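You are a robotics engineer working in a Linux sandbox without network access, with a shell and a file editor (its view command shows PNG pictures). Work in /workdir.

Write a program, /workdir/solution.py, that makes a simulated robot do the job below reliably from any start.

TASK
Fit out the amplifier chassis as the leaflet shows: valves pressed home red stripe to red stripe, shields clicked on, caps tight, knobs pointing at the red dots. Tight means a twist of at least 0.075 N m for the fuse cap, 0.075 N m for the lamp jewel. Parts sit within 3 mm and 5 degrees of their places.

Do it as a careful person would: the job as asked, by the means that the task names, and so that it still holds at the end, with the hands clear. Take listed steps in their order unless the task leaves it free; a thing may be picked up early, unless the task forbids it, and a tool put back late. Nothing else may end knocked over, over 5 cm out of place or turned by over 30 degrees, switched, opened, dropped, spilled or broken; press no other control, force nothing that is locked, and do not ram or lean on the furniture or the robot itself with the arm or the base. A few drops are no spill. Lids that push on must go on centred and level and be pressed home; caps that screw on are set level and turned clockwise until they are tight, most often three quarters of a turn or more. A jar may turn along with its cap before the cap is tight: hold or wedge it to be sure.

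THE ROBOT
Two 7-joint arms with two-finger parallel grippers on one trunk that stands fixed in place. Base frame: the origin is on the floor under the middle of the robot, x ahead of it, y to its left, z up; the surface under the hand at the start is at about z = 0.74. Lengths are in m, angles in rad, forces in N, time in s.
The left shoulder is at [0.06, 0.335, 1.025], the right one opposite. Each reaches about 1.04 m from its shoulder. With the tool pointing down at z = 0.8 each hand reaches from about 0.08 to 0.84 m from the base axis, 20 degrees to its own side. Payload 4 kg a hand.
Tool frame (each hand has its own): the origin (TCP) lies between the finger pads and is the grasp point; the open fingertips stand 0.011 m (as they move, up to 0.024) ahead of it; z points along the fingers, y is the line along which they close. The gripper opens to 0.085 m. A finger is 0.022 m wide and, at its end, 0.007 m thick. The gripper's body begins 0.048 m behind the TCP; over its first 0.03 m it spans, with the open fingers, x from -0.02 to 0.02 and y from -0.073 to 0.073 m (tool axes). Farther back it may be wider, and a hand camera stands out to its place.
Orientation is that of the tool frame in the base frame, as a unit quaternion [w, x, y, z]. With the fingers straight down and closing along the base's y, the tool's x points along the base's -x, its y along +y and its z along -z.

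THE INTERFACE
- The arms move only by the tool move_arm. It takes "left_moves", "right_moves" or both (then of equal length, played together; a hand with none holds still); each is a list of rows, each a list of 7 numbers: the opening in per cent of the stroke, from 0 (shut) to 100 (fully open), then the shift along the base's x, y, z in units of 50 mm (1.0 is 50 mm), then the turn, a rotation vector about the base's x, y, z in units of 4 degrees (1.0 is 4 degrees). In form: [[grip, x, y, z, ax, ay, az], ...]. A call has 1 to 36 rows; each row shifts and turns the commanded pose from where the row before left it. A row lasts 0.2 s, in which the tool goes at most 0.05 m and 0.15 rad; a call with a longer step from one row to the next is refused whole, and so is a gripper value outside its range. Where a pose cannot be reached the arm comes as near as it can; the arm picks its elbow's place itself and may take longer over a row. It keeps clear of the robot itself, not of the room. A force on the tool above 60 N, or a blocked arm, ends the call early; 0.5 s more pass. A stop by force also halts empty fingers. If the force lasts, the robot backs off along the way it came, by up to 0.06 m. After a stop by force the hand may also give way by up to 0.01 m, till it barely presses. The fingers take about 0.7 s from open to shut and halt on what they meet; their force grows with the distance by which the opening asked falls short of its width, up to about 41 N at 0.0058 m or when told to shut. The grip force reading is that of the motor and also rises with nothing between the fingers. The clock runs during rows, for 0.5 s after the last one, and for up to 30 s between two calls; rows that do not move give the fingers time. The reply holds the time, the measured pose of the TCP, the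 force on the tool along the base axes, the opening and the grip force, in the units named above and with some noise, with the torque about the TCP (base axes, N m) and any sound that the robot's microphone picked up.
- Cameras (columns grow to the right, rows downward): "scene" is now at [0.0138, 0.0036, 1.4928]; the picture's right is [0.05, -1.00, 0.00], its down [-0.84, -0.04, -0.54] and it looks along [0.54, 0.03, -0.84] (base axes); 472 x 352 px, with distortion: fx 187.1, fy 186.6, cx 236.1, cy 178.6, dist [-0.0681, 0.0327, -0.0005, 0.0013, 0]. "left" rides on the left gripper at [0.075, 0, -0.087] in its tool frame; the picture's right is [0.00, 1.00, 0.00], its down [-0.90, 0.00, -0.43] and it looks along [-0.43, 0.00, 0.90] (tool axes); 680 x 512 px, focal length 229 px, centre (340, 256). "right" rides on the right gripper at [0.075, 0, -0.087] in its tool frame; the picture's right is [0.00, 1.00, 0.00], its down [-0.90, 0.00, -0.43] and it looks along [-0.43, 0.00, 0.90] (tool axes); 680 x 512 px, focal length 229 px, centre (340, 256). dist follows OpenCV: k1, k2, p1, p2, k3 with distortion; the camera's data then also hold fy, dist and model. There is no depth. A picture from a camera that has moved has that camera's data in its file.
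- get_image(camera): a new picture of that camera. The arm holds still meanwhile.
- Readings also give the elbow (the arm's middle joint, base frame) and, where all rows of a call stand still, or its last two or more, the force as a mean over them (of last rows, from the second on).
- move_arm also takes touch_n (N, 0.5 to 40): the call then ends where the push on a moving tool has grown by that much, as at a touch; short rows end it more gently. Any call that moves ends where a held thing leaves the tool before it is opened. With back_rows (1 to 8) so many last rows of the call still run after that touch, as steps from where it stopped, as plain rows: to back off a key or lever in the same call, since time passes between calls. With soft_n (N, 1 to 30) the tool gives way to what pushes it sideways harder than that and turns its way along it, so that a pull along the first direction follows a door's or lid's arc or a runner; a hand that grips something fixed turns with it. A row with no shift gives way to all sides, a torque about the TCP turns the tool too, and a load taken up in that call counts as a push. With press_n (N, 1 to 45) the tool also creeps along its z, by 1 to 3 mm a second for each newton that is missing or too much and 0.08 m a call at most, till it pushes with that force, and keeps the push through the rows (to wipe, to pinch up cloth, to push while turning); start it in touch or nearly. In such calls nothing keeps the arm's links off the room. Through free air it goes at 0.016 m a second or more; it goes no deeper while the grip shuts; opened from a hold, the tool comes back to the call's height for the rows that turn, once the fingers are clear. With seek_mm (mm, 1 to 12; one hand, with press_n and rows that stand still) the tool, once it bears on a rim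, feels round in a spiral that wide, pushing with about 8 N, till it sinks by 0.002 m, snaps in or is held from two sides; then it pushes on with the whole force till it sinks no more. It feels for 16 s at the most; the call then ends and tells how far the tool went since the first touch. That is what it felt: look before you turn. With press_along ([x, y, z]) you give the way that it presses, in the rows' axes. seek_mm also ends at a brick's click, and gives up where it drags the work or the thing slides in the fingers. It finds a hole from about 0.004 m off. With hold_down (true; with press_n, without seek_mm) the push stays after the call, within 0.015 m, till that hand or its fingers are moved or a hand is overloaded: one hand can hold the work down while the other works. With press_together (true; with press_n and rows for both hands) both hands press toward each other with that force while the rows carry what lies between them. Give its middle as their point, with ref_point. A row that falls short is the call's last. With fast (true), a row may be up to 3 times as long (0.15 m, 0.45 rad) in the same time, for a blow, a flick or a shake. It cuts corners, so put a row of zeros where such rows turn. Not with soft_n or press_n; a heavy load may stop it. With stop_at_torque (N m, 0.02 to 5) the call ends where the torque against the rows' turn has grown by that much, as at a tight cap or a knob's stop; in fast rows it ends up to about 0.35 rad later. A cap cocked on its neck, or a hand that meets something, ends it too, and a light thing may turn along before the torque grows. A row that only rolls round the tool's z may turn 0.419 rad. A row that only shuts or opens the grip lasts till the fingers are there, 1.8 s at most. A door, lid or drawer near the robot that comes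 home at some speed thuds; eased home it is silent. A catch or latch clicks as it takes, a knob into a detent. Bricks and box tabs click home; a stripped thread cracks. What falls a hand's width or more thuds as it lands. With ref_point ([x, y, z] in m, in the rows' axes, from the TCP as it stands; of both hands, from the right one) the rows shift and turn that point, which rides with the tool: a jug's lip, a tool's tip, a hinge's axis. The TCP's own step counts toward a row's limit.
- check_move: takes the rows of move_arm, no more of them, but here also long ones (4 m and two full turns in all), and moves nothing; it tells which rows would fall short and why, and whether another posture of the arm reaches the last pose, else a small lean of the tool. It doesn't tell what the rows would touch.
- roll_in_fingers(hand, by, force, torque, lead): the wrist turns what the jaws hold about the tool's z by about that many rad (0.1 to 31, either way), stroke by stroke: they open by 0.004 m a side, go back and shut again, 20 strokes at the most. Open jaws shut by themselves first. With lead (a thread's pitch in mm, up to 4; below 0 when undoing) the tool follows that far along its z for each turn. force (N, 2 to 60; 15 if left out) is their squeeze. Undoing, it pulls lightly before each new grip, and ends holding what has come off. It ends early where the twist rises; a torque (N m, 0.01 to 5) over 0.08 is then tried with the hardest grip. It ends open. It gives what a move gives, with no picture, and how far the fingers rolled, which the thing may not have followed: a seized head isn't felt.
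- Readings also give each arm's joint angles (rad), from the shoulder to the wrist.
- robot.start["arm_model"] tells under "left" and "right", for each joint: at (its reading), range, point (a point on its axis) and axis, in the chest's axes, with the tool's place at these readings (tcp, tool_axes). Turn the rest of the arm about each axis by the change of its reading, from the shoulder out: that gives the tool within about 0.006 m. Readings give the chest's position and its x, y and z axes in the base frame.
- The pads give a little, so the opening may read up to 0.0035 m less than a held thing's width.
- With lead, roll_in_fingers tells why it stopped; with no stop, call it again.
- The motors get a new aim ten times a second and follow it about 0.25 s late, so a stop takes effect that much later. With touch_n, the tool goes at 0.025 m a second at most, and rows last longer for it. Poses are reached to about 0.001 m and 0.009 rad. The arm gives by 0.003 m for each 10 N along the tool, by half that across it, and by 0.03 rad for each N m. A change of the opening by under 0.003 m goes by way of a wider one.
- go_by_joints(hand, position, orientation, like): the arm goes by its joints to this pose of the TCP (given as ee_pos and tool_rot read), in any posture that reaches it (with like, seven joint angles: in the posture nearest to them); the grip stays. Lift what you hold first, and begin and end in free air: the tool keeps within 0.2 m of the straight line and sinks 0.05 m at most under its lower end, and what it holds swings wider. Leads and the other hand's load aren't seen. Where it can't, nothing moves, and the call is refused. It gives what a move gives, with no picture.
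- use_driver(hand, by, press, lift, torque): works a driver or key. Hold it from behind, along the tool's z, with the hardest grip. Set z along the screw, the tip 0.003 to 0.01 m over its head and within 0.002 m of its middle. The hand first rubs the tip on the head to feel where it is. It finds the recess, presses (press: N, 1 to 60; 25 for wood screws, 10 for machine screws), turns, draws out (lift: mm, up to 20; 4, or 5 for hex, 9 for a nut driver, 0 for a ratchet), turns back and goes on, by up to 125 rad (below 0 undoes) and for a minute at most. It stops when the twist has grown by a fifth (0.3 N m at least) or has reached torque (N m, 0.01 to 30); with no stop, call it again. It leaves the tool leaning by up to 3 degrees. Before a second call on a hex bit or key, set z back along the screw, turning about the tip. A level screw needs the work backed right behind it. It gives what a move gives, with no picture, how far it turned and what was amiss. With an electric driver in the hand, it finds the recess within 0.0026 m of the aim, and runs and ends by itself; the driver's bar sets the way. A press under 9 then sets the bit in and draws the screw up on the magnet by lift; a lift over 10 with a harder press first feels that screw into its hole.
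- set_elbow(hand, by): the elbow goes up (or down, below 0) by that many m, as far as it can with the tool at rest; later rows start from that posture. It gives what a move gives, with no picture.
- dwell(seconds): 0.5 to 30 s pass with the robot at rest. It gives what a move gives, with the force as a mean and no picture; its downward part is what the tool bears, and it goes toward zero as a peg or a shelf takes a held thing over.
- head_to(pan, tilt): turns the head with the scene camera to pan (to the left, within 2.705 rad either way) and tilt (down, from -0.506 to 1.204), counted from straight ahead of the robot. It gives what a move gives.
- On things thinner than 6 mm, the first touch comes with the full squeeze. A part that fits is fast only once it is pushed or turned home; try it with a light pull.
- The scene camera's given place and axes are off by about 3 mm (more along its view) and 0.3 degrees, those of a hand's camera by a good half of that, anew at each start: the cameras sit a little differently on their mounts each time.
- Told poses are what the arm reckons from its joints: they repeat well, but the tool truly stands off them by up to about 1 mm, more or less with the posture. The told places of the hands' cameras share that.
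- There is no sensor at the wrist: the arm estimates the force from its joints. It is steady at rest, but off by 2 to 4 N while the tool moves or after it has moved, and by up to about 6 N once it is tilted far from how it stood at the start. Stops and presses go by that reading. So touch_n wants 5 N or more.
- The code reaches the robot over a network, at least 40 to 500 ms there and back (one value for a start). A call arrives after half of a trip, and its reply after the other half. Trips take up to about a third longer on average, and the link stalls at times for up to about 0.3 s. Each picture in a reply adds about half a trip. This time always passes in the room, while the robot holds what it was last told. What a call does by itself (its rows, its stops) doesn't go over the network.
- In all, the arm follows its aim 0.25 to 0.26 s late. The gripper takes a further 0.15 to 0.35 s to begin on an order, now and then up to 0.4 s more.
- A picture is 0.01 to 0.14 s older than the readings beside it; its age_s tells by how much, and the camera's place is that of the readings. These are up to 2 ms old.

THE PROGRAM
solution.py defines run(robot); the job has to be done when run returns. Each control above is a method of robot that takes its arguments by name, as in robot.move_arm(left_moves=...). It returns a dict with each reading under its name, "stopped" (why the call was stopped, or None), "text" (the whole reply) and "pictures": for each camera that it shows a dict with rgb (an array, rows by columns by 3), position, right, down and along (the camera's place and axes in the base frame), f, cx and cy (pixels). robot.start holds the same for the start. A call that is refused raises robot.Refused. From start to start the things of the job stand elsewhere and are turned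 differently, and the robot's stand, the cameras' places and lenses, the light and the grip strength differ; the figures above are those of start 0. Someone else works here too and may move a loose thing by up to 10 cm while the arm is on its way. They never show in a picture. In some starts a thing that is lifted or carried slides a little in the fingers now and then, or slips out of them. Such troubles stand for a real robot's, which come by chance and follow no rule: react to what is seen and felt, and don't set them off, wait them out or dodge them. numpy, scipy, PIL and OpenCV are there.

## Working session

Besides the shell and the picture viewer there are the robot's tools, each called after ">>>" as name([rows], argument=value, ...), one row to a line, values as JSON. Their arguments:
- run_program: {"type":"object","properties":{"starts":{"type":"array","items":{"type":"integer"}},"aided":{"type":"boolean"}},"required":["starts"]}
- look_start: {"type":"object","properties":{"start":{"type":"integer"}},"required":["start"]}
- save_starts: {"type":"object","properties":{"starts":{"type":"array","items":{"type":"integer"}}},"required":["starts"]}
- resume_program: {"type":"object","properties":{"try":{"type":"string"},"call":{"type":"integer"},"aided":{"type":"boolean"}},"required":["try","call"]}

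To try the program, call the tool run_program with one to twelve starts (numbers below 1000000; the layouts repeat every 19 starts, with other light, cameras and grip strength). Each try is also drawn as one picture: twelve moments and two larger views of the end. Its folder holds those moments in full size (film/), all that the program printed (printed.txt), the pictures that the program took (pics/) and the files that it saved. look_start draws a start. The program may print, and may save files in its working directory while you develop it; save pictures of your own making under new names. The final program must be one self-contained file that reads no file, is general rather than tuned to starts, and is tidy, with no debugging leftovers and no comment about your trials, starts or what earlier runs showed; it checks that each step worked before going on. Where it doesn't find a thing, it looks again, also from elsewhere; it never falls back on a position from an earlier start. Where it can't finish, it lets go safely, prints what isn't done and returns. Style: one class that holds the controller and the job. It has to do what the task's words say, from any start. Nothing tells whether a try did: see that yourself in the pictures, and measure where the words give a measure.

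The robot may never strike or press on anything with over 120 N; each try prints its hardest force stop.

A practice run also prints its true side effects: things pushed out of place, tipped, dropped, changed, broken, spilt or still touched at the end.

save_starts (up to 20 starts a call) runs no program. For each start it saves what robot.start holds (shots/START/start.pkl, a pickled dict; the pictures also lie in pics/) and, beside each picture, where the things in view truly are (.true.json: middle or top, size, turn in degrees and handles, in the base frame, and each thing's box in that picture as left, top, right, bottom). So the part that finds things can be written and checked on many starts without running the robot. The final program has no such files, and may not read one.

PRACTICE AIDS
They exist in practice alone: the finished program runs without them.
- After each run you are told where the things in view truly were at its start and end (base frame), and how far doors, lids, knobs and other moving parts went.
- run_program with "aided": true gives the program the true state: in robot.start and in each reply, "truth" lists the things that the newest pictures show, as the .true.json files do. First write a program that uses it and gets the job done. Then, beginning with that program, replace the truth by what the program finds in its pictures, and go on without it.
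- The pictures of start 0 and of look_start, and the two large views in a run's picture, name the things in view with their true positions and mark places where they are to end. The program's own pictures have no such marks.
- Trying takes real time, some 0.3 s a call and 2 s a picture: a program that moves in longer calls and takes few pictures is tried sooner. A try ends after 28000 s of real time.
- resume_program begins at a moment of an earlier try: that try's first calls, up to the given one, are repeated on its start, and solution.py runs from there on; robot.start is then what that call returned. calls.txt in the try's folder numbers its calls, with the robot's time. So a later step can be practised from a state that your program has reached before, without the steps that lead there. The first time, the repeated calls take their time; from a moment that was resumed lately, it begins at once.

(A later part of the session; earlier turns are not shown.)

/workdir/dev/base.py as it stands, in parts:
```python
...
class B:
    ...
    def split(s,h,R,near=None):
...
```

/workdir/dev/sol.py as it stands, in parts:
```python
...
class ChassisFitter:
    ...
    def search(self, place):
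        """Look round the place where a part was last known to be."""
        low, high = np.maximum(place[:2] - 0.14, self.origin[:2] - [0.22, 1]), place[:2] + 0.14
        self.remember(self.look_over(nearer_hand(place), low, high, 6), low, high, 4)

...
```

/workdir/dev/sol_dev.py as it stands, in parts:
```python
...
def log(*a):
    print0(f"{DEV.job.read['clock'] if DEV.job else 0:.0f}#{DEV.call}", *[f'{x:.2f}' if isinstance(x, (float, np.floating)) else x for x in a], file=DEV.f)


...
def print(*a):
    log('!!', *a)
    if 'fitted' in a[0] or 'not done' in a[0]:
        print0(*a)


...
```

```bash
cd /workdir; sed -n 430,970p src/e_job.py
```

```text
    def open_sites(self, kind):
        return [site for site in self.sites if site.kind == kind and not site.done]

    def pose_costs(self, hand, width, pos, axes, things, cost=0, bound=np.inf, most=None):
        """What it costs to have the hand at each of these poses, and to come there and go again opened this wide."""
        ends = np.concatenate([pos, pos - STANDOFF * axes[:, :, 2], pos + STANDOFF * EZ])
        slack = leeway(hand, ends, np.tile(axes, (3, 1, 1))).reshape(3, -1).min(0)
        cost = cost + strain(slack) + (angle(axes[:, :, 2], -EZ) / 60) ** 2
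        for who, goal in self.shunned:
            there, turned = pose_of(goal)
            alike = np.einsum('pij,ij->p', axes, turned) > 1 + 2 * np.cos(np.radians(25))
            cost = cost + 2 * (who == hand) * alike * (np.linalg.norm(pos - there, axis=1) < 0.1)
        able = np.argsort(cost)[:most]
        able = able[cost[able] < bound]
        total = np.full(len(pos), np.inf)
        if len(able):
            sweep = pos[able] - np.multiply.outer(np.linspace(0, STANDOFF, 4), axes[able, :, 2])
            gaps = clearance(hand, hand_balls(width), sweep.reshape(-1, 3), np.tile(axes[able], (4, 1, 1)), things)
            total[able] = cost[able] + tightness(gaps.reshape(4, -1).min(0))
        return total

    def clutter_at(self, points):
        """For each row of points: the share of them that is low over a spot not seen to be bare bench."""
        cells = (points - self.floor[0, 0])[..., 1::-1] / CELL
        return (lookup(self.clutter, cells) * (points[..., 2] < BENCH_Z + 0.014)).mean(-1)

    def free_spots(self, but):
        """Two places on the bench in front of the chassis, within both hands' reach, with room round them."""
        spots = np.array([(self.origin[0] - x, y, BENCH_Z) for x in (0.145, 0.165) for y in np.arange(-0.16, 0.17, 0.02)])
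        ring = plane_grid(np.zeros(3), np.eye(3), 3, 3, 0.008).reshape(-1, 3)
        room = np.min([gap_to(thing, spots + 0.01 * EZ) for thing in self.scenery(but)], 0)
        order = spots[np.argsort(self.clutter_at(spots[:, None] + ring) - 20 * np.minimum(room, 0.055) + abs(spots[:, 1]))]
        return order[0], next(s for s in order if np.linalg.norm(s - order[0]) > 0.07)

    def plan_insertions(self, hand, grip, marks, things, bound):
        """For each open site and each direction that the mark may have in the hand: cost and pose of the tool there."""
        for site in self.open_sites(grip.kind):
            if site.part and any(thing is site.part for thing in things):
                continue
            pos, axes = tool_poses(grip, site.top, EZ)
            cost = 0.4 - 2 * SIDE[hand] * self.on_chassis(site.top)[1]
            if site.kind in VALVES:
                cost = cost + 0.8 * ramp(angle(axes[:, :, 0], site.mark), 60, 150)
            cost = self.pose_costs(hand, open_width(grip), pos, axes, things, cost, bound)
            k = [cost.argmin()] if marks is None else (marks @ (site.mark @ axes).T).argmax(1)
            yield Record(way='insert', site=site, cost=cost[k], pos=pos[k], axes=axes[k])

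    def plan_sequels(self, hand, grip, marks, things, spots, bound=np.inf, tried=(), blind=False):
        """The ways to go on with a part in this grip. Marks lists the directions that its mark may have, if known."""
        kind, sequels = grip.kind, []
        for price, way in sorted((price + 2.5 * tried.count(way), way) for way, price in ways_on(grip).items()):
            plans = []
            if price >= bound:
                break
            if way == 'insert' and (marks is not None or kind not in MARK or blind):
                plans = list(self.plan_insertions(hand, grip, marks, things, bound - price))
            elif way == 'pass':
                reach = [leeway(OTHER[hand], *tool_poses(grips(kind)[0], site.top + STANDOFF * EZ, EZ)).max()
                         for site in self.open_sites(kind)]
                plans = [Record(way=way, cost=np.array([0.6 + min(strain(max(reach)), 3)]))]
            elif way != 'insert':
                rests = [rest for spot in spots for rest in rests_at(spot, grip, way)]
                pos, axes = (np.concatenate(p) for p in zip(*(tool_poses(grip, *rest) for rest in rests)))
                cost = self.pose_costs(hand, open_width(grip), pos[::3], axes[::3], things, 0, bound - price, 16)
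                k = [cost.argmin()]
                plans = [Record(way=way, cost=cost[k], pos=pos[::3][k], axes=axes[::3][k])]
            for plan in plans:
                plan.cost = plan.cost + price
                bound = min(bound, plan.cost.max())
            sequels += plans
        return sequels

    def plan_grip(self, hands, parts, in_the_way=(), bound=np.inf, blind=False, tried=(), holds=grips):
        """The cheapest way for one of the hands to take one of the parts, counting what has to follow; or None.

        A blind plan takes it that a mark not seen so far will turn out to lie well.
        """
        kind, best = parts[0].kind, None
        spots, scenery = self.free_spots(parts[0]), [self.scenery(part) for part in parts]
        for least, _, grip in sorted((g.cost + min(ways_on(g).values()), k, g) for k, g in enumerate(holds(kind))):
            if least >= bound:
                break
            for hand, (part, things) in product(hands, zip(parts, scenery)):
                pos, axes, cost = grip_poses(grip, part, is_lying(part) and not in_the_way and not is_pinch(grip))
                tips = fingertips(pos, axes, open_width(grip))
                digging = (tips[..., 2].min(1) < lowest(kind, part.top, part.axis) + 0.0008) & (not in_the_way)
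                cost = np.where(digging, np.inf, cost + 3 * self.clutter_at(tips))
                cost = self.pose_costs(hand, open_width(grip), pos, axes, things + list(in_the_way), cost, bound - least)
                if not np.isfinite(cost).any():
                    continue
                cost += grip.cost + self.chance.uniform(0, 0.7 * self.doubts_about(part) + 1e-6, len(cost))
                marks = None if part.mark is None else part.mark @ axes
                for sequel in self.plan_sequels(hand, grip, marks, things, spots, bound - cost.min(), tried, blind):
                    total = cost + sequel.cost
                    if total.min() < bound:
                        bound, k = total.min(), total.argmin()
                        best = Record(cost=bound, hand=hand, part=part, grip=grip, pos=pos[k], axes=axes[k], way=sequel.way)
        return best

    def plan_push(self, part):
        """The hand, first stance and last stance of shut fingers that push a part toward more room; or None."""
        things, middle = self.scenery(part), middle_of(part)
        level = lowest(part.kind, part.top, part.axis) + 0.002
        for shift in shifts_to_room(part, things, self.origin[0] - 0.18):
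            way = unit(shift)
            turns = [(0, 0, 0, *lean, bearing(way) + yaw) for lean in PUSH_LEANS for yaw in range(0, 360, 90)]
            spots = [(along * length_of(part.kind) * part.axis + aside * np.cross(EZ, way), back + radius_of(part.kind))
                     for along, aside, back in product((-0.33, 0, 0.33), (-0.006, 0, 0.006), (0.012, 0.018))]
            axes = np.tile(poses_of(turns)[1], (len(spots), 1, 1))
            aside, back = (np.repeat(column, len(turns), 0) for column in zip(*spots))
            pos = middle + aside - np.outer(back, way) - reach_of_tips(0) * axes[:, :, 2]
            pos[:, 2] += level - fingertips(pos, axes, 0)[..., 2].min(1)
            poor = (glancing(part, pos, axes, shift) / 0.0025) ** 2 + 50 * abs(aside @ np.cross(EZ, way)) + abs(axes[:, :, 0] @ way)
            poor += 3 * self.clutter_at(fingertips(pos, axes, 0)) + self.chance.uniform(0, 0.5, len(poor))
            costs = {}
            for hand in SIDE:
                cost = self.pose_costs(hand, 0, pos, axes, things + [part], poor, 9)
                for share in (0.4, 0.8, 1.2):
                    cost = self.pose_costs(hand, 0, pos + share * shift, axes, things, cost, most=60)
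                costs[hand] = cost
            hand = min(SIDE, key=lambda h: costs[h].min())
            k = costs[hand].argmin()
            if costs[hand][k] < 14:
                return hand, stance(pos[k], axes[k]), stance(pos[k] + 1.2 * shift, axes[k])
        return None

    # ------------------------------------------------------------ handling

    def push_out(self, hand, first, last):
        """Push a part that is hemmed in to where the fingers can get round it."""
        #D log('push', hand, rel(first[:3]), first[3:], (last - first)[:3] * 1000)
        self.make_room(hand)
        self.set_opening(hand, 0)
        self.travel(hand, drawn_back(first))
        self.slide(hand, first, 0.005, touch_n=6)
        if self.is_at(hand, first, 0.004, 3):
            self.slide(hand, last, 0.003, touch_n=8)
            self.slide(hand, self.aim[hand] + 0.06 * (first - last))
        self.slide(hand, drawn_back(self.aim[hand]), 0.012)
        self.missing.append(self.aim[hand][:3])

    def clear_round(self, part):
        """Pick up the nearest part that hems this one in, to set it aside."""
        gaps = {k: gap_to(p, middle_of(part)) for k, p in enumerate(self.loose)
                if p is not part and p.kind in GRIP and trust(p) > 0.75}
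        for other in [self.loose[k] for k in sorted(gaps, key=gaps.get) if gaps[k] < 0.03 + length_of(part.kind) / 2]:
            plan = self.plan_grip(SIDE, [other], bound=22, tried=ASIDE)
            if plan:
                other, views = self.inspect(plan.hand, other)
                plan = self.plan_grip(SIDE, [other], bound=22, tried=ASIDE)
            if plan:
                self.doubts = []
                return self.take(plan, views)
        raise Mishap(f'no grip on the {part.kind}')

    def grasp(self, plan, views, solids):
        """Take a part as planned, after a last look from just in front of it."""
        #D log('grasp', plan.hand, 'slant', plan.grip.slant, plan.way, plan.cost, stance(plan.pos, plan.axes)[3:]); keep('grasp', plan=plan, **state())
        hand, part, kind = plan.hand, plan.part, plan.part.kind
        self.make_room(hand)
        self.set_opening(hand, open_width(plan.grip))
        self.travel(hand, drawn_back(stance(plan.pos, plan.axes)))
        view = self.snap(hand)
        glimpse = polish([view], kind, middle_of(part), part.axis, None, 'shift', (0.6,))
        if trust(glimpse) < 0.45 and solids and not self.doubts_about(part):
            self.doubts.append(middle_of(part))
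            raise Mishap(f'the {kind} seems to have been moved')
        views = views + [view, view]
        fresh = settle(views, part, solids) if solids else polish(views, kind, middle_of(part), part.axis, None, 'free', (1, 0.4))
        if angle(fresh.axis, part.axis) > 25:
            fresh = Record(**vars(part))
        fresh.mark, _ = find_mark(views[:-1], fresh)
        #D log('  glimpse', trust(glimpse), vs(fresh))
        tilt = swing(part.axis, fresh.axis)
        goal = stance(middle_of(fresh) + tilt @ (plan.pos - middle_of(part)), tilt @ plan.axes)
        self.arrive(hand, drawn_back(goal, STANDOFF - 0.01))
        self.slide(hand, goal, 0.005, touch_n=8)
        if self.is_at(hand, goal, 0.0025 if self.read['stopped'] and plan.grip.slant > 60 else 0.004, 3):
            if self.read['stopped']:
                self.slide(hand, drawn_back(self.aim[hand], 0.001))
            self.set_opening(hand, 0)
            #D log('  shut', self.width(hand) * 1000, self.read[hand + '_grasp_force'], 'off', (self.pose(hand)[0] - goal[:3]) * 1000, 'F', self.read[hand + '_ft_force'])
            if 0.65 * plan.grip.span < self.width(hand) < plan.grip.span + 0.003:
                self.held[hand] = Record(**vars(plan.grip) | in_fingers(fresh, *self.pose(hand)),
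                                         width=self.width(hand), failed=[], gauged=False)
                return
        #D log('  missed', 'off', (self.pose(hand)[0] - goal[:3]) * 1000, 'F', self.read[hand + '_ft_force'], self.read[hand + '_ft_torque'])
        self.note_miss(part)
        self.shunned += [(hand, goal), (hand, goal + [0, 0, 0, 0, 0, 180])]
        self.let_go(hand, plan.grip)
        raise Mishap(f'the fingers missed the {kind}')

    def let_go(self, hand, grip):
        self.held[hand] = None
        self.set_opening(hand, open_width(grip))
        self.slide(hand, drawn_back(self.aim[hand]), 0.012)

    def pick_up(self, kind):
        parts = [p for p in self.loose if p.kind == kind and self.doubts_about(p) < (3 if trust(p) > 0.75 else 1)]
        parts = sorted(parts, key=lambda p: 0.1 * self.doubts_about(p) - trust(p))[:len(self.open_sites(kind))]
        if not parts:
            self.doubts = []
            for hand in SIDE:
                self.survey(hand)
            self.surveys += 1
            return
        sure = [p for p in parts if trust(p) > 0.8] or parts[:1]
        plan = self.plan_grip(SIDE, [p for p in sure if self.is_astray(p)] or sure, blind=True)
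        part, views = self.inspect(plan.hand, plan.part) if plan else self.inspect(nearer_hand(sure[0].top), sure[0])
        plan = self.plan_grip(SIDE, [part], tried=self.detours)
        push = self.plan_push(part) if self.wants_push(part, plan) else None
        if not plan and not push:
            plan = self.plan_grip(SIDE, [part], holds=pinches)
        if plan and not push:
            return self.take(plan, views)
        #D keep('nogrip', part=part, **state())
        self.note_miss(part)
        if push:
            self.push_out(*push)
        else:
            self.clear_round(part)

    def wants_push(self, part, plan):
        """Whether to push the part before gripping it. Where one means keeps failing, the others get their turn."""
        misses = count_at(self.misses, part) % 3
        if not plan:
            return misses < 2
        gap = clearance(plan.hand, hand_balls(open_width(plan.grip)), plan.pos[None], plan.axes[None], self.scenery(part))
        return misses == (0 if is_lying(part) and gap[0] < 0.003 else 2)

    def note_miss(self, part):
        self.doubts.append(middle_of(part))
        self.misses.append(middle_of(part))

    def take(self, plan, views):
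        self.grasp(plan, views, self.boxes)
        self.loose = [p for p in self.loose if p is not plan.part]
        self.slide(plan.hand, self.aim[plan.hand] + 0.03 * UP, 0.005, touch_n=15)

    def bring_on(self, hand):
        """Take the held part one step nearer to its place."""
        held = self.held[hand]
        if held.failed and not held.gauged and is_long(held.kind) and not is_pinch(held):
            held.gauged = True
            self.travel(hand, min(self.offers(hand, (-45, -20)), key=lambda offer: offer[0])[1])
            self.gauge_load(hand, LEANS)
        self.make_room(hand)
        marks = None if held.mark is None else held.mark[None]
        plans = self.plan_sequels(hand, held, marks, self.scenery(), self.free_spots(None),
< truncated lines 250-262 >
..._down(hand, stance(plan.pos[0], plan.axes[0]))

    def set_down(self, hand, goal):
        held = self.held[hand]
        self.travel(hand, goal + 0.018 * UP)
        self.slide(hand, goal - 0.004 * UP, 0.003, touch_n=5)
        if self.pose(hand)[0][2] > goal[2] + 0.005:
            self.slide(hand, goal - 0.004 * UP, 0.003, touch_n=6)
        part = placed(held, *self.pose(hand))
        part.top[2] += BENCH_Z - lowest(part.kind, part.top, part.axis)
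        self.loose.append(Record(kind=part.kind, top=part.top, axis=part.axis, mark=part.mark, score=CLEAR[part.kind]))
        #D log('  down', vs(self.loose[-1]), 'above', (self.pose(hand)[0][2] - goal[2]) * 1000)
        self.let_go(hand, held)

    def offers(self, giver, tilts):
        """Costs and stances at which the hand holds its part out, the top tilted toward the other hand by these angles."""
        held = self.held[giver]
        for z, tilt in product((0.11, 0.16), tilts):
            axis = turn(EX, SIDE[giver] * tilt) @ EZ
            middle = np.array([min(self.origin[0] - 0.13, 0.46), 0, BENCH_Z + z])
            pos, axes = tool_poses(held, middle + axis * length_of(held.kind) / 2, axis)
            cost = 3 * z + ramp(SIDE[giver] * axes[:, 1, 2], -0.3, 0.3)
            cost = self.pose_costs(giver, open_width(held), pos, axes, self.scenery(), cost)
            if np.isfinite(cost.min()):
                yield cost.min(), stance(pos[cost.argmin()], axes[cost.argmin()])

    def plan_meeting(self, giver):
        """Where the giver should hold its part for the other hand to take it, and how that hand will."""
        held, best = self.held[giver], None
        for cost, goal in sorted(self.offers(giver, (-45, -20, 0, 20, 45, 70, 90)), key=lambda offer: offer[0]):
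            hand = [placed(b, *pose_of(goal)) for b in hand_boxes(open_width(held))]
            plan = self.plan_grip([OTHER[giver]], [placed(held, *pose_of(goal))], hand, (best[0] if best else 14) - cost, blind=True)
            if plan:
                best = cost + plan.cost, goal, plan
        if not best:
            raise Mishap(f'the {held.kind} cannot be passed on')
        return best[1:]

    def gauge_load(self, hand, leans):
        """See with the other hand's camera how the held part has slid or pivoted; returns the part and those views."""
        held, (pos, axes) = self.held[hand], self.pose(hand)
        thought = placed(held, pos, axes)
        views = self.look_at(OTHER[hand], thought, 3, leans)
        part = refit(views, thought, None, [axes[:, 1]], 24)
        part.mark, _ = find_mark(views, part)
        #D log('  in air', self.aim[hand][3:], vs(part), 'moved', (part.top - thought.top) * 1000, 'by', angle(part.axis, thought.axis))
        if trust(part) > 0.65 and angle(part.axis, thought.axis) < 45:
            if part.mark is None and thought.mark is not None:
                part.mark = swing(thought.axis, part.axis) @ thought.mark
            vars(held).update(in_fingers(part, pos, axes))
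        return part, views

    def pass_on(self, giver):
        taker, held = OTHER[giver], self.held[giver]
        goal, plan = self.plan_meeting(giver)
        self.travel(giver, goal)
        lean = stance(plan.pos, plan.axes)[3:5]
        part, views = self.gauge_load(giver, [lean, lean / 2, (0, 0), lean / 2 + (0, 25), lean / 2 - (0, 25)])
        plan = self.plan_grip([taker], [part], self.other_hand(taker)) if trust(part) > 0.55 else None
        if not plan:
            raise Mishap(f'the {held.kind} cannot be taken over')
        self.grasp(plan, views, None)
        self.let_go(giver, held)

    def study_load(self, hand, view):
        """Note how the held part has turned in the fingers, if the view shows that well enough."""
        held, (pos, axes) = self.held[hand], self.pose(hand)
        part = placed(held, pos, axes)
        if part.mark is not None:
            mark, doubt = refine_mark([(view, part)], part.mark)
            #D log('  load', vs(part), 'turned', wrap(bearing(mark) - bearing(part.mark)), 'sg', doubt)
            if doubt < 2 and angle(mark, part.mark) > (0 if held.kind == 'knob' else 5):
                held.mark = axes.T @ mark

    def seat_stance(self, hand, site, axes):
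        """The tool's stance, turned about as these axes are, at which the held part sits in its place."""
        held = self.held[hand]
        axes = swing(axes @ held.axis, EZ) @ axes
        if site.mark is not None and held.mark is not None:
            axes = turn(EZ, bearing(site.mark) - bearing(axes @ held.mark)) @ axes
        return stance(site.top - axes @ held.top, axes)

    def insert(self, hand, site, axes):
        """Bring the held part over its place, high enough to allow for a slide in the fingers, and fit it."""
        self.travel(hand, self.seat_stance(hand, site, axes) + (site.way + 0.02) * UP)
        view = self.snap(hand)
        self.study_load(hand, view)
        seat = self.seat_stance(hand, site, axes)
        misses = [seen - self.origin - self.axes @ place for place, seen in sight_landmarks(view, self.origin, self.axes, 0.004)]
        #D log('  hover', vs(placed(self.held[hand], *self.pose(hand))), 'marks', len(misses), np.median(misses, 0) * 1000 if misses else '')
        if len(misses) > 1:
            seat[:2] += np.median(misses, 0)[:2]
        twists = (0, 7, -7) if site.kind in VALVES else (0, 0)
        for twist in twists[:1] if is_long(site.kind) and not self.held[hand].gauged else twists:
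            goal = seat + [0, 0, 0, 0, 0, twist]
            self.arrive(hand, goal + (site.way + 0.017) * UP)
            if self.drive_home(hand, site, goal):
                return self.finish(hand, site)
            self.slide(hand, self.aim[hand] + (site.way + 0.004) * UP, 0.004, touch_n=30)
        raise Mishap(f'the {site.kind} did not go in')

    def drive_home(self, hand, site, seat):
        """Lower the held part into its place and press it; returns whether it snapped in or, if silent, went in."""
        def height():
            return self.pose(hand)[0][2] - seat[2]

        self.snapped = False
        self.slide(hand, seat - 0.004 * UP, 0.004, touch_n=6)
        #D log('  touch', (self.pose(hand)[0] - seat[:3]) * 1000, self.snapped, self.read[hand + '_ft_force'])
        if height() < -0.003 and not self.snapped:
            return False
        if height() < 0.009 and not self.snapped:
            self.press_home(hand, site, site.force)
            #D log('  press', (self.pose(hand)[0] - seat[:3]) * 1000, self.snapped, self.read[hand + '_ft_force'])
        if not (height() < 0.004 if site.kind in SILENT else self.snapped):
            self.press(hand, site.force, seek_mm=3)
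            #D log('  seek', (self.pose(hand)[0] - seat[:3]) * 1000, self.snapped, self.read[hand + '_ft_force'])
        return -0.003 < height() < 0.009 if site.kind in SILENT else self.snapped

    def press_home(self, hand, site, force):
        """Press the held part into its place, and set a valve upright again if that has pushed it aslant."""
        before = self.aim[hand][:2]
        self.press(hand, force)
        if self.snapped and site.kind in VALVES and np.linalg.norm(self.aim[hand][:2] - before) > 0.001:
            #D log('  upright', (self.aim[hand][:2] - before) * 1000)
            self.slide(hand, np.append(before, self.aim[hand][2:]))

    def roll(self, hand, site, by, **options):
        """Turn a cap between the fingers along its thread, and count how far it has been turned."""
        self.held[hand] = None
        self.take_in(hand, self.robot.roll_in_fingers(hand=hand, by=by, force=15, lead=float(np.sign(by)), **options), False)
        self.opening[hand] = self.width(hand)
        site.turned += np.copysign(float(re.search(r'fingers rolled: (\S+)', self.read['text'])[1]), by)

    def screw_down(self, hand, site):
        """Turn the cap till the twist shows it tight. One that binds at once is cocked, not tight."""
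        for _ in range(4):
            self.roll(hand, site, 14, torque=TIGHT)
            if 'rose to the torque' in self.read['text']:
                return site.turned > LEAST_TURN
        return False

    def finish(self, hand, site):
        """Tighten the part if it screws on, let go of it and see how it sits."""
        site.part = Record(kind=site.kind, top=site.top, axis=EZ, mark=site.mark)
        site.tries += 1
        held = self.held[hand]
        site.fast = self.screw_down(hand, site) if site.kind in SCREWED else site.kind == 'fuse' or self.snapped
        self.let_go(hand, held)
        self.check(site, [self.snap(hand)] + self.look_at(hand, site.part, 2))

    def check(self, site, views):
        """Measure the part at a site, and note whether it sits as it should."""
        kind, middle = site.kind, middle_of(site)
        part = polish(views, kind, middle, EZ, None, 'slide', (0.8, 0.4, 0.2))
        other = max((polish(views, kind, middle + dz * EZ, EZ, None, 'free') for dz in (0.002, 0.007, 0.014)), key=trust)
        #D gain = trust(other) - trust(part)
        if trust(other) > trust(part) + (0.15 if site.fast else 0.05) and other.top[2] > site.top[2] - 0.003:
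            part = other
        site.seated = np.linalg.norm(middle_of(part) - middle) < 0.0027 and angle(part.axis, EZ) < 4.5
        part.mark, doubt = find_mark(views, part)
        if site.seated and part.mark is not None and kind in VALVES[1:]:
            part.mark = match_stripes(views, site, part.mark)
        site.part, site.done = part, False
        #D log('check', vs(part), 'sg', doubt, 'off', (part.top - site.top) * 1000, 'other', gain, (middle_of(other) - middle) * 1000, angle(other.axis, EZ), site.fast); keep('check', site=site, **state())
        if trust(part) < 0.45:
            site.part = None
            self.missing.append(site.top)
            return
        patience = min(site.tries - 1, 3)
        aligned = site.mark is None or part.mark is not None and angle(part.mark, site.mark) + doubt < 2.2 + 0.7 * patience
        site.done = site.seated and aligned and (site.fast or patience == 3 and kind not in SCREWED)

    def correct(self, site):
        """Take hold of a part that sits badly, and set it right in its place or lift it out for a new try."""
        plan = self.plan_grip(SIDE, [site.part])
        views = self.look_at(plan.hand if plan else nearer_hand(site.top), site.part, 3)
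        self.check(site, views)
        if site.done or not site.part:
            return
        plan = self.plan_grip(SIDE, [site.part])
        if not plan:
            raise Mishap(f'no grip on the {site.kind}')
        self.snapped = site.fast
        self.grasp(plan, views, None)
        hand, near = plan.hand, np.linalg.norm(site.part.top - site.top) < 0.006
        if plan.way == 'insert' and near and site.kind not in SCREWED and (site.tries % 3 or site.seated and site.fast):
            seat = self.seat_stance(hand, site, plan.axes)
            self.slide(hand, np.concatenate([self.aim[hand][:3] if site.seated else [*seat[:2], self.aim[hand][2]], seat[3:]]))
            if not (site.seated and self.snapped):
                self.press_home(hand, site, site.force + 4)
            return self.finish(hand, site)
        if site.turned:
            held = self.held[hand]
            self.roll(hand, site, -min(site.turned, 13) - 2)
            self.set_opening(hand, 0)
            self.held[hand], site.turned = held, 0
        site.part = None
        self.slide(hand, self.aim[hand] + (site.way + 0.012) * UP, 0.004, touch_n=35)

    # ------------------------------------------------------------ the steps

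    def holder(self):
        return next((hand for hand in SIDE if self.held[hand]), None)

    def fit_all(self, kind):
        """Fill every site of this kind; returns whether that was achieved."""
        self.shunned = []
        for _ in range(36 + 6 * len(self.open_sites(kind))):
            misfits = [site for site in self.open_sites(kind) if site.part]
            try:
                for hand in SIDE:
                    self.straighten(hand)
                holder = self.holder()
                if holder and self.held[holder].kind == kind:
                    self.bring_on(holder)
                elif holder:
                    self.put_down(holder)
                elif self.missing:
                    self.search(self.missing.pop())
                elif misfits:
                    self.correct(misfits[0])
                elif self.open_sites(kind) and self.surveys < 5:
                    self.pick_up(kind)
                else:
                    break
            except self.troubles as trouble:
                #D if not isinstance(trouble, Mishap): log(traceback.format_exc()); print0('CRASH')
                print(f'{kind}: {trouble}')
        return not self.open_sites(kind)

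    def do_job(self):
        self.find_chassis()
        for hand in SIDE:
            self.calibrate_hand(hand)
            self.survey(hand)
        self.surveys = 1
        for kind, *_ in STEPS:
            if not self.fit_all(kind):
                return

    def put_down(self, hand):
        """Stand or lay the held part on a free spot of the bench."""
        plans = self.plan_sequels(hand, self.held[hand], None, self.scenery(), self.free_spots(None), tried=ASIDE)
        plan = min((p for p in plans if p.way in ('stand', 'lay')), key=lambda p: p.cost[0])
        if not np.isfinite(plan.cost[0]):
            raise Mishap(f'no place for the {self.held[hand].kind}')
        self.set_down(hand, stance(plan.pos[0], plan.axes[0]))

    def lower_and_release(self, hand):
        self.slide(hand, np.concatenate([self.aim[hand][:2], [BENCH_Z], self.aim[hand][3:]]), 0.005, touch_n=5)
        self.let_go(hand, self.held[hand])

    def stand_clear(self):
        """Put down whatever is still held and take both hands away from the work."""
        for hand in sorted(SIDE, key=lambda h: bool(self.held[h])):
            for release in (self.put_down, self.put_down, self.put_down, self.lower_and_release, self.lower_and_release):
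                try:
                    if self.held[hand]:
                        release(hand)
                    self.park(hand)
                    break
                except self.troubles as trouble:
                    #D if not isinstance(trouble, Mishap): log(traceback.format_exc()); print0('CRASH')
                    print(f'{hand} hand: {trouble}')

    def run(self):
        try:
            self.do_job()
        except Exception as trouble:
            #D if not isinstance(trouble, Mishap): log(traceback.format_exc()); print0('CRASH')
            print(f'stopped: {trouble}')
        if self.boxes:
            self.stand_clear()
        left = [kind for kind, *_ in STEPS if self.open_sites(kind) or not self.sites]
        print('not done: ' + ', '.join(left) if left else 'all parts are fitted')


def run(robot):
    ChassisFitter(robot).run()
```

```bash
cd /workdir; export OMP_NUM_THREADS=1 OPENBLAS_NUM_THREADS=1; sed -n 105,240p src/b_see.py; cat dev/q66.py | head -30; cat dev/q72.py
```

```text
        fit = fit * np.exp(-((level - np.clip(level, low, high)) / soft) ** 2)[colour[..., k]]
    return fit


# ---------------------------------------------------------------- the parts

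def shape(length, sides=(), rims=(), bore=None, dome=None, bands=(), faces=()):
    """Probe points of a turned part, in mm from its foot, for its outline and for its materials.

    A point's five numbers go with (top, axis, toward the camera, sideways, up the picture). Its six weights go
    with (always, seen from the side, from above, from below, top rim in sight, foot rim in sight).
    """
    points, tangents, weights = [], [], []
    for s0, s1, r0, r1 in sides:
        n = int(np.clip((s1 - s0) / 4, 2, 8))
        for t, y in product((np.arange(n) + 0.5) / n, (-1, 1)):
            points.append((s0 + t * (s1 - s0), 0, y * (r0 + t * (r1 - r0)), 0))
            tangents.append((s1 - s0, 0, y * (r1 - r0), 0))
            weights.append(np.array([0, 1, 0, 0, 0, 0]) * (s1 - s0) / n)
    for s, r, facing in rims:
        n = 16 if r > 6 else 8
        for phi in (np.arange(n) + 0.5) * 2 * np.pi / n:
            x, y = np.cos(phi), np.sin(phi)
            if x > 0 or facing:
                points.append((s, r * x, r * y, 0))
                tangents.append((0, -y, x, 0))
                weight = [0, 1, facing > 0, facing < 0, 0, 0] if x > 0 else [0, 0, 0, 0, facing > 0, facing < 0]
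                weights.append(np.array(weight) * 5 * r / n)
    for phi in np.arange(12) * np.pi / 6 if bore else ():
        points.append((0, bore * np.cos(phi), bore * np.sin(phi), 0))
        tangents.append((0, -np.sin(phi), np.cos(phi), 0))
        weights.append(np.array([0, 0, 0, 1, 0, 0]) * bore)
    patches = []
    if dome:
        s, r, height, material = dome
        for phi in (np.arange(10) + 0.5) * np.pi / 10:
            y, z = np.cos(phi), np.sin(phi)
            points.append((s, 0, r * y, r * z))
            tangents.append((0, 0, -z, y))
            weights.append(np.array([1, 0, 0, 0, 0, 0]) * np.pi * r / 10)
        spots = [(s + 0.6 * height, 0, 0.6 * r * y, 0) for y in (-1, 0, 1)]
        spots += [(s + 0.3 * height, 0.5 * r, 0.4 * r * y, 0) for y in (-1, 1)]
        spots += [(s, 0, 0.3 * r * y, 0.7 * r) for y in (-1, 1)]
        patches.append((material, spots, [0.6, 0, 0.4, -0.6, 0, 0]))
    for s0, s1, r, material in bands:
        spots = [(s0 + t * (s1 - s0), r * np.cos(phi), r * np.sin(phi), 0)
                 for t in (0.2, 0.5, 0.8) for phi in (-0.7, 0, 0.7)]
        patches.append((material, spots, [0, 1, 0, 0, 0, 0]))
    for s, r, material in faces:
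        spots = [(s, r * np.cos(phi), r * np.sin(phi), 0) for phi in np.arange(8) * np.pi / 4]
        patches.append((material, spots, [0, 0, s > 0, s == 0, 0, 0]))

    def table(rows, first):
        rows = (np.array(rows, float) - [first * length, 0, 0, 0]) * MM
        return np.column_stack([np.full(len(rows), first), rows]).astype(np.float32)

    return Record(points=table(points, 1), tangents=table(tangents, 0), weights=np.array(weights, np.float32),
                  patches=[(m, table(spots, 1), np.array(w, np.float32)) for m, spots, w in patches],
                  squash=dome[2] / dome[1] if dome else 1)


# Ranges of brightness, red/green, green/blue and local contrast.
MATERIALS = {
    'mirror': ((-0.6, 0.9), (-0.2, -0.08), (-0.4, -0.2), (0.04, 1)),
    'plate': ((-0.9, -0.25), (-0.18, -0.08), (-0.32, -0.2), (0, 1)),
    'black': ((-3, -0.8), (-0.2, 0.06), (-0.36, 0.1), (0, 1)),
    'red': ((-1, 0), (0.5, 1.3), (-0.4, 0.1), (0, 1)),
    'brown': ((-1.3, -0.3), (0.18, 0.55), (-0.2, 0.12), (0, 1)),
    'brass': ((-1, 0.3), (0.03, 0.35), (0.25, 1.3), (0, 1)),
    'white': ((0.1, 1), (-0.28, -0.09), (-0.44, -0.2), (0, 1)),
    'cream': ((0.15, 0.9), (-0.14, -0.08), (-0.19, -0.11), (0, 1)),
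    'pale': ((-0.5, 0.9), (-0.18, -0.05), (-0.3, -0.08), (0, 1)),
    'bench': ((-1.2, 0.6), (-0.04, 0.06), (-0.07, 0.12), (0, 0.03)),
    'rack': ((-1.2, -0.4), (-0.2, -0.13), (-0.37, -0.25), (0, 1)),
    'grey': ((-0.5, 0.9), (-0.19, -0.11), (-0.35, -0.2), (0, 1)),
}
SHAPES = {
    'fuse': dict(length=32, sides=[(0, 32, 3.2, 3.2)], rims=[(32, 3.1, 1), (25.6, 3.2, 0), (6.4, 3.2, 0), (0, 3.1, -1)],
                 bands=[(7, 25, 3, 'grey')], faces=[(32, 1.3, 'white')]),
    'bulb': dict(length=27, sides=[(0, 12, 4.5, 4.5), (13, 22, 4.8, 5.2)],
                 rims=[(27, 3.2, 1), (12.3, 4.5, 0), (0.3, 4.3, -1)],
                 dome=(22, 5.1, 5, 'pale'), bands=[(1, 11, 4.5, 'brass'), (14, 23, 5, 'pale')]),
    'fuse cap': dict(length=18, sides=[(1, 17, 8.8, 8.8)], rims=[(17.8, 8.2, 1), (0.8, 8.5, -1)],
                     bands=[(1, 17, 9, 'black')], faces=[(18, 5, 'black'), (0, 6, 'black')]),
    'jewel': dict(length=22, sides=[(0, 12, 10.3, 10.3), (13, 17, 8, 8)], rims=[(12.5, 8.5, 0), (0, 10, -1)], bore=5.7,
                  dome=(15, 8.2, 7.5, 'red'), bands=[(13, 18, 8, 'red')]),
    'knob': dict(length=17, sides=[(3, 17, 10.1, 9.2)], rims=[(17, 9, 1), (0, 10.8, -1)], bore=3.1,
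                 bands=[(2, 16, 9.5, 'pale')], faces=[(17, 5, 'cream')]),
    'shield': dict(length=67, sides=[(0, 64, 14, 14)], rims=[(66.6, 13.1, 1), (66.6, 5.6, 1), (0, 14, -1)],
                   bands=[(5, 62, 14, 'pale')], faces=[(67, 9.7, 'grey'), (67, 3, 'black')]),
    'small valve': dict(length=58, sides=[(9, 45, 10.7, 10.7), (19, 37, 7.3, 7.3)],
                        rims=[(45.8, 10.3, 0), (18.5, 7.5, 0), (10, 10.3, -1)],
                        dome=(46, 10.3, 8.5, 'mirror'), bands=[(19, 37, 7, 'plate')]),
    'power valve': dict(length=82, sides=[(14, 34, 15.6, 15.6), (35, 69, 14.5, 14.5)],
                        rims=[(69.5, 14.5, 0), (34, 15, 0), (14, 15.6, -1)],
                        dome=(71, 14.5, 12.5, 'mirror'), bands=[(15, 33, 15.5, 'black'), (48, 66, 9, 'plate')]),
    'rectifier': dict(length=96, sides=[(14, 34, 15.6, 15.6), (40, 85, 18, 18)],
                      rims=[(85.5, 17.9, 0), (34, 15.5, 0), (14, 15.6, -1)],
                      dome=(86, 17.9, 11.5, 'mirror'), bands=[(15, 33, 15.5, 'brown'), (48, 79, 11, 'plate')]),
    'thumb nut': dict(length=10, sides=[(1, 9, 8.8, 8.8)], rims=[(9.5, 8.4, 1), (0.5, 8.5, -1)],
                      bands=[(1, 9, 9, 'black')], faces=[(10, 6, 'black')]),
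}
# The score of a clear sighting.
CLEAR = {'fuse': 1.45, 'bulb': 1.35, 'fuse cap': 1.55, 'jewel': 1.4, 'knob': 1.48, 'shield': 1.5, 'small valve': 1.12,
         'power valve': 1.2, 'rectifier': 1.0, 'thumb nut': 1.55}
# Points (height over the foot, radius, slope of the surface in degrees) of the red stripe or the knob's pointer.
BASE_STRIPE = [(s, 15.8, 0) for s in range(17, 33, 3)]
SOCKET_STRIPE = [(s, 16.2, 0) for s in (3, 5, 7, 9)]
MARK = {'small valve': [(s, 10.8, 0) for s in range(12, 46, 4)]
                       + [(47.5, 10.6, 15), (49.7, 9.7, 30), (51.7, 8.3, 45), (52.9, 7, 55), (53.8, 5.5, 60)],
        'power valve': BASE_STRIPE + [(73.3, 15.2, 20), (75.5, 14.3, 30), (77.5, 13.1, 35), (79.4, 11.6, 45),
                                      (81, 9.8, 55), (81.7, 8, 70), (82.2, 6.2, 75)],
        'rectifier': BASE_STRIPE + [(88.1, 18.6, 20), (90.1, 17.6, 30), (92, 16.1, 40), (93.6, 14.1, 50),
                                    (95.1, 11.9, 65), (95.7, 9.6, 80), (96, 7.4, 80)],
        'knob': [(17, r, 90) for r in np.arange(1.2, 8.5, 0.8)]}
# How far above the bench (mm) the foot of a part is when it stands in its hole of the rack.
IN_RACK = {'fuse': 4, 'bulb': 8, 'small valve': 13, 'power valve': 6, 'rectifier': 6}
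# What draws the eye to each kind: material, size (mm) and depths under the top (mm) at which it may show.
CUES = {
    'fuse': [('white', 3, (0, 10, 16))],
    'bulb': [('white', 4, (4,)), ('brass', 4, (21,))],
    'fuse cap': [('black', 8, (7,))],
    'thumb nut': [('black', 8, (4,))],
    'jewel': [('red', 7, (6,))],
    'knob': [('cream', 8, (1, 8, 16))],
    'shield': [('black', 5, (0,)), ('grey', 12, (2, 18, 34, 50))],
    'small valve': [('mirror', 9, (9,)), ('plate', 8, (28,))],
    'power valve': [('mirror', 12, (9,)), ('black', 13, (58,))],
    'rectifier': [('mirror', 12, (9,)), ('brown', 13, (71,))],
}
# What tells a part's foot from its top where the outline does not: pins or a bore.
FEET = {'small valve': dict(sides=[(1, 6, 5, 5), (1, 6, 2, 2)]), 'fuse cap': dict(bore=3.5)}
MODELS = {kind: shape(**spec) for kind, spec in SHAPES.items()}
MODELS |= {kind + ' foot': shape(SHAPES[kind]['length'], **spec) for kind, spec in FEET.items()}


from pz import *
from q61 import job
def boxes_of(run):
    return L(sorted(glob.glob(f'/workdir/runs/{run}/grasp_*.pk'),key=num)[-1])['boxes']
def group(run,a,b,name,pick=lambda t:t['tilt']>60):
    B=boxes_of(run); V=[];T=None
    for f in pics(run):
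        if a<num(f)<=b:
            p=L(f); V.append(dview(p,B))
            for t in p['truth'] or []:
                if TN.get(t['name'])==name and pick(t): T=t
    return V,B,T
G=(('034_start9',1339,1359,'knob'),('034_start9',1434,1448,'knob'),('034_start9',1615,1629,'knob'),('034_start12',1356,1375,'knob'),('034_start12',1404,1417,'knob'),('034_start12',1516,1529,'knob'),
   ('034_start12',264,284,'fuse cap'),('034_start12',376,389,'fuse cap'),('034_start12',397,411,'fuse cap'),('034_start12',441,461,'fuse cap'),('034_start12',461,473,'fuse cap'),('034_start12',490,504,'fuse cap'),('034_start12',519,539,'fuse cap'))
if __name__=='__main__':
  for run,a,b,kind in G:
    V,B,T=group(run,a,b,kind); c=np.array(T['centre']); V=best_views(V,c,7)
    fits=[polish(V,kind,np.array([*c[:2],BENCH_Z+radius_of(kind)]),turn(EZ,d)@EX,B,'swivel') for d in range(0,360,30)]
    best=max(fits,key=lambda p:p.score); flip=polish(V,kind,middle_of(best),-best.axis,B,'swivel')
    up=polish(V,kind,np.array([*c[:2],BENCH_Z+length_of(kind)/2]),EZ,B,'slide')
    f=lambda p:'%.2f+%.2f'%tuple(x[0] for x in rate(V,kind,p.top[None],p.axis[None]))
    s=settle(V,best,B)
    print(run[4:],a,kind,len(V),'tilt',T['tilt'],'yaw',T['yaw'],'| lying',f(best),f'az {bearing(best.axis):.0f}',np.round((middle_of(best)-c)*1000,1),'flip',f(flip),'up',f(up),f'settle {trust(s):.2f} {angle(s.axis,EZ):.0f} {bearing(s.axis):.0f}')
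from q66 import *
import re,os
def collect():
    S=[]
    for run in [os.path.basename(r) for r in sorted(glob.glob('/workdir/runs/03[45]_*'))]:
        d=L(sorted(glob.glob(f'/workdir/runs/{run}/grasp_*.pk'),key=num)[-1]); B,o=d['boxes'],d['origin']; F=pics(run); ups={}
        for l in open(f'/workdir/runs/{run}/log.txt'):
            m=re.match(r'\d+#(\d+) (?:seen|unclear) \w+ (knob|fuse cap|jewel)@\[(.*?)\] tilt (\d+) tr (\S+)',l)
            if not m: continue
            c=int(m[1]); kind=m[2]; P=[L(f) for f in [f for f in F if num(f)<=c][-4:]]; mid=o+np.array(m[3].split(),float)*MM
            T=[t for p in P for t in p['truth'] or [] if TN.get(t['name'])==kind and np.linalg.norm(t['centre']-mid)<.012]
            cls='false' if not T and (mid-o)[1]<-.37 else None if not T else 'lying' if T[0]['tilt']>60 else 'up'
            if cls=='up':
                ups[kind]=ups.get(kind,0)+1
                if ups[kind]>1: continue
            if cls and mid[2]<.76:
                V=[dview(p,B) for p in P]
                for v in V: v.rgb=None
                S.append((kind,cls,run,c,V,B,mid,turn(EZ,T[0]['yaw']+90)@EX if T else None))
    return S
def ev(S,kind,spec,show=True):
    MODELS[kind]=shape(**spec); out={}
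    for k,cls,run,c,V,B,mid,ax in S:
        if k!=kind: continue
        if cls=='up': p=polish(V,kind,np.array([*mid[:2],BENCH_Z+length_of(kind)/2]),EZ,B,'slide'); p.score+=.1
        elif cls=='false': p=settle(V,Record(kind=kind,top=mid+EZ*.008,axis=EZ),B)
        else:
            a,b=[polish(V,kind,np.array([*mid[:2],BENCH_Z+radius_of(kind)]),e*ax,B,'swivel') for e in (1,-1)]
            p=max(a,b,key=lambda q:q.score); out.setdefault('margin',[]).append(appeal(V,a)-appeal(V,b)); p.score+=.08
        out.setdefault(cls,[]).append(trust(p))
    for k,v in out.items(): print('   ',k,len(v),np.round(np.sort(v)[:14] if k!='false' else np.sort(v)[::-1][:8],2),'mean %.3f'%np.mean(v))
if __name__=='__main__':
    S=collect()
    J=SHAPES['jewel']; K=SHAPES['knob']; C=SHAPES['fuse cap']
    for name,kind,spec in [('old','jewel',J),('bore','jewel',dict(J,bore=5.7)),
        ('ring','jewel',dict(J,bore=5.7,sides=[(0,12,10.3,10.3),(13,17,8,8)],rims=[(12.5,8,0),(0,10,-1)],bands=[(13,18,8,'red')])),
        ('ring2','jewel',dict(J,bore=5.7,sides=[(0,12,10.3,10.3),(13,17,8,8)],rims=[(12.5,9,0),(0,10,-1)],bands=[(14,18,8,'red')],faces=[(0,2.5,'red')])),
        ('old','knob',K),('bore','knob',dict(K,bore=3.1,sides=[(3,17,10.1,9.4)])),('bore nofoot','knob',dict(K,bore=3.1,sides=[(3,17,10.1,9.4)],faces=[(17,5,'cream')])),
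        ('old','fuse cap',C),('bore','fuse cap',dict(C,bore=3.5))]:
        print(kind,name); ev(S,kind,spec)
    MODELS['fuse cap foot']=shape(18,bore=3.5); print('cap foot=bore'); ev(S,'fuse cap',C); ev(S,'fuse cap',dict(C,bore=3.5))
```

```bash
cd /workdir; export OMP_NUM_THREADS=1 OPENBLAS_NUM_THREADS=1; grep -h ' check ' runs/0[23]*/log.txt | head -3; python3 - <<'E'
import re,glob,numpy as np,collections
R=collections.defaultdict(list)
for f in sorted(glob.glob('runs/0[23]*/log.txt')):
    for l in open(f):
        m=re.search(r' check (.*?)@.*? tr (\S+).* off \[(.*?)\] other (\S+) \[(.*?)\] (\S+) (True|False)',l)
        if m:
            R[m[1]].append((float(m[4]),float(m[2]),m[7]=='True',np.array(m[5].split(),float),float(m[6]),f[5:-8]))
for k,v in R.items():
    g=np.array([x[0] for x in v if x[2]]); print(k,len(g),np.round(np.percentile(g,[0,50,90,99,100]),2))
    for x in v:
        if x[2] and x[0]>.13: print('     ',x)
E
```

```text
555#337 check bulb@[-57 -72  14] tilt 0 tr 0.87 sg inf off [0.8 0.4 0. ] other 0.06 [0.9 1.2 0.3] 4.89 True
610#374 check fuse@[ -58 -121   15] tilt 0 tr 0.79 sg inf off [0.2 0.6 0. ] other 0.06 [ 1.3 -0.   0.1] 4.57 True
723#413 check jewel@[-57 -72  21] tilt 0 tr 0.83 sg inf off [ 0.8 -0.2  0. ] other 0.07 [ 0.6 -0.1  1.2] 4.08 True
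bulb 67 [-0.01  0.03  0.06  0.11  0.13]
fuse 64 [-0.03  0.03  0.07  0.11  0.12]
jewel 69 [0.01 0.07 0.12 0.15 0.16]
      (0.14, 0.81, True, array([0.2, 0.2, 1. ]), 6.58, '028_start112')
      (0.14, 0.83, True, array([ 0.2, -0.2,  1. ]), 6.27, '030_start233')
      (0.15, 0.94, True, array([0.3, 0.2, 1.4]), 5.24, '031_start1')
      (0.14, 0.76, True, array([ 2.2, -0.8,  2.2]), 8.56, '032_start0')
      (0.16, 0.88, True, array([0.4, 0.4, 2.2]), 6.64, '034_start9')
fuse cap 69 [-0.02  0.03  0.07  0.1   0.1 ]
small valve 280 [-0.03  0.03  0.08  0.13  0.18]
      (0.15, 0.7, True, array([-3.2, -0. ,  0.9]), 8.72, '022_start36')
      (0.18, 0.79, True, array([-0.8,  2.6, -2.5]), 2.44, '029_start150')
shield 187 [-0.03  0.02  0.04  0.07  0.09]
power valve 164 [-0.04  0.05  0.09  0.12  0.18]
      (0.18, 1.0, True, array([1.6, 0.9, 2. ]), 2.16, '022_start37')
rectifier 71 [0.   0.04 0.08 0.12 0.13]
knob 276 [-0.03  0.03  0.05  0.08  0.13]
```

```bash
cd /workdir; export OMP_NUM_THREADS=1 OPENBLAS_NUM_THREADS=1; python3 - <<'E'
import re,glob,numpy as np,collections
for f in sorted(glob.glob('runs/0[23]*/log.txt')):
    for l in open(f):
        m=re.search(r' check (.*?)@.*? tr (\S+).* off \[(.*?)\] other (\S+) \[(.*?)\] (\S+) (True|False)',l)
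        if m and m[7]=='False': print(f[5:-8],m[1],'tr',m[2],'off',m[3],'gain',m[4],m[5],m[6])
E
grep -h -A4 'check jewel' runs/034_start9/log.txt | cut -c1-200 | head -12; grep -h -A3 'check small.* other 0.18' runs/029_start150/log.txt | cut -c1-200;  grep -h -A3 'check power.* other 0.18' runs/022_start37/log.txt | cut -c1-200
```

```text
033_start507 jewel tr 0.98 off -0.   0.   2.7 gain 0.22 -0.2 -0.5  2.7 2.79
033_start507 jewel tr 0.92 off  0.  -1.4  3.1 gain 0.23  0.  -0.   3.2 7.13
034_start12 knob tr 0.86 off -0.2  0.7  1.4 gain 0.09 -0.4  0.4  1.4 2.53
034_start12 knob tr 0.91 off -0.  -0.   1.8 gain 0.14 -0.4 -0.2  1.8 2.49
034_start15 knob tr 0.93 off -0.6 -0.6  1.  gain 0.15 -0.5 -0.4  1.  1.69
034_start9 shield tr 0.77 off  0. -0.  1. gain 0.07  0.  -0.1  1.  0.17
034_start9 knob tr 0.92 off -0.7  0.6  1.4 gain 0.15 -0.7  0.3  1.4 1.96
672#404 check jewel@[-58 -72  24] tilt 7 tr 0.88 |err [-0.6  0.1  2.2] ttilt 0 sg inf off [-0.8 -0.   2.1] other 0.16 [0.4 0.4 2.2] 6.64 True
683#413 check jewel@[-58 -73  21] tilt 0 tr 0.79 |err [-1.1 -0.9  0. ] ttilt 0 sg inf off [-0.2 -0.6  0. ] other 0.06 [ 0.4 -0.9  1. ] 0.71 True
700#425 !! fuse cap: the fuse cap is not there
727#443 search [-177  -81  -47] fuse cap@[-109  -31  -47] tilt 0 tr 1.02 |err [-0.6  0.5  0. ] ttilt 0
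744#455 seen right fuse cap@[-109  -31  -47] tilt 0 tr 1.03 |err [-0.6  0.3  0. ] ttilt 0 sg inf was 1.02
744#455 grasp right slant 0 insert 1.17 [   0.    0. -180.]
700#331 check small valve@[ -1 128  31] tilt 2 tr 0.79 mark 176.1 sg 0.74 off [-0.2  3.6 -2.5] other 0.18 [-0.8  2.6 -2.5] 2.44 True
700#331 grasp left slant 0 insert 0.17 [-2.1  1.3 20. ]
706#335   glimpse 0.69 small valve@[ -1 128  31] tilt 2 tr 0.82 mark 176.4
714#339   shut 21.10 44.70 off [0.6 0.4 0.4] F [-1.2, 0.3, 3.9]
879#563 check power valve@[  2 -67  43] tilt 2 tr 1.00 mark 180.0 sg 0.45 off [3.  1.5 2. ] other 0.18 [1.6 0.9 2. ] 2.16 True
890#575 seen left power valve@[149 328 -15] tilt 0 tr 0.95 mark -67.2 sg 0.63 was 1.06
890#575 grasp left slant 20 insert 2.36 [ 12.9 -15.3  40. ]
901#580   glimpse 0.85 power valve@[149 328 -15] tilt 0 tr 0.99 mark -67.5
```

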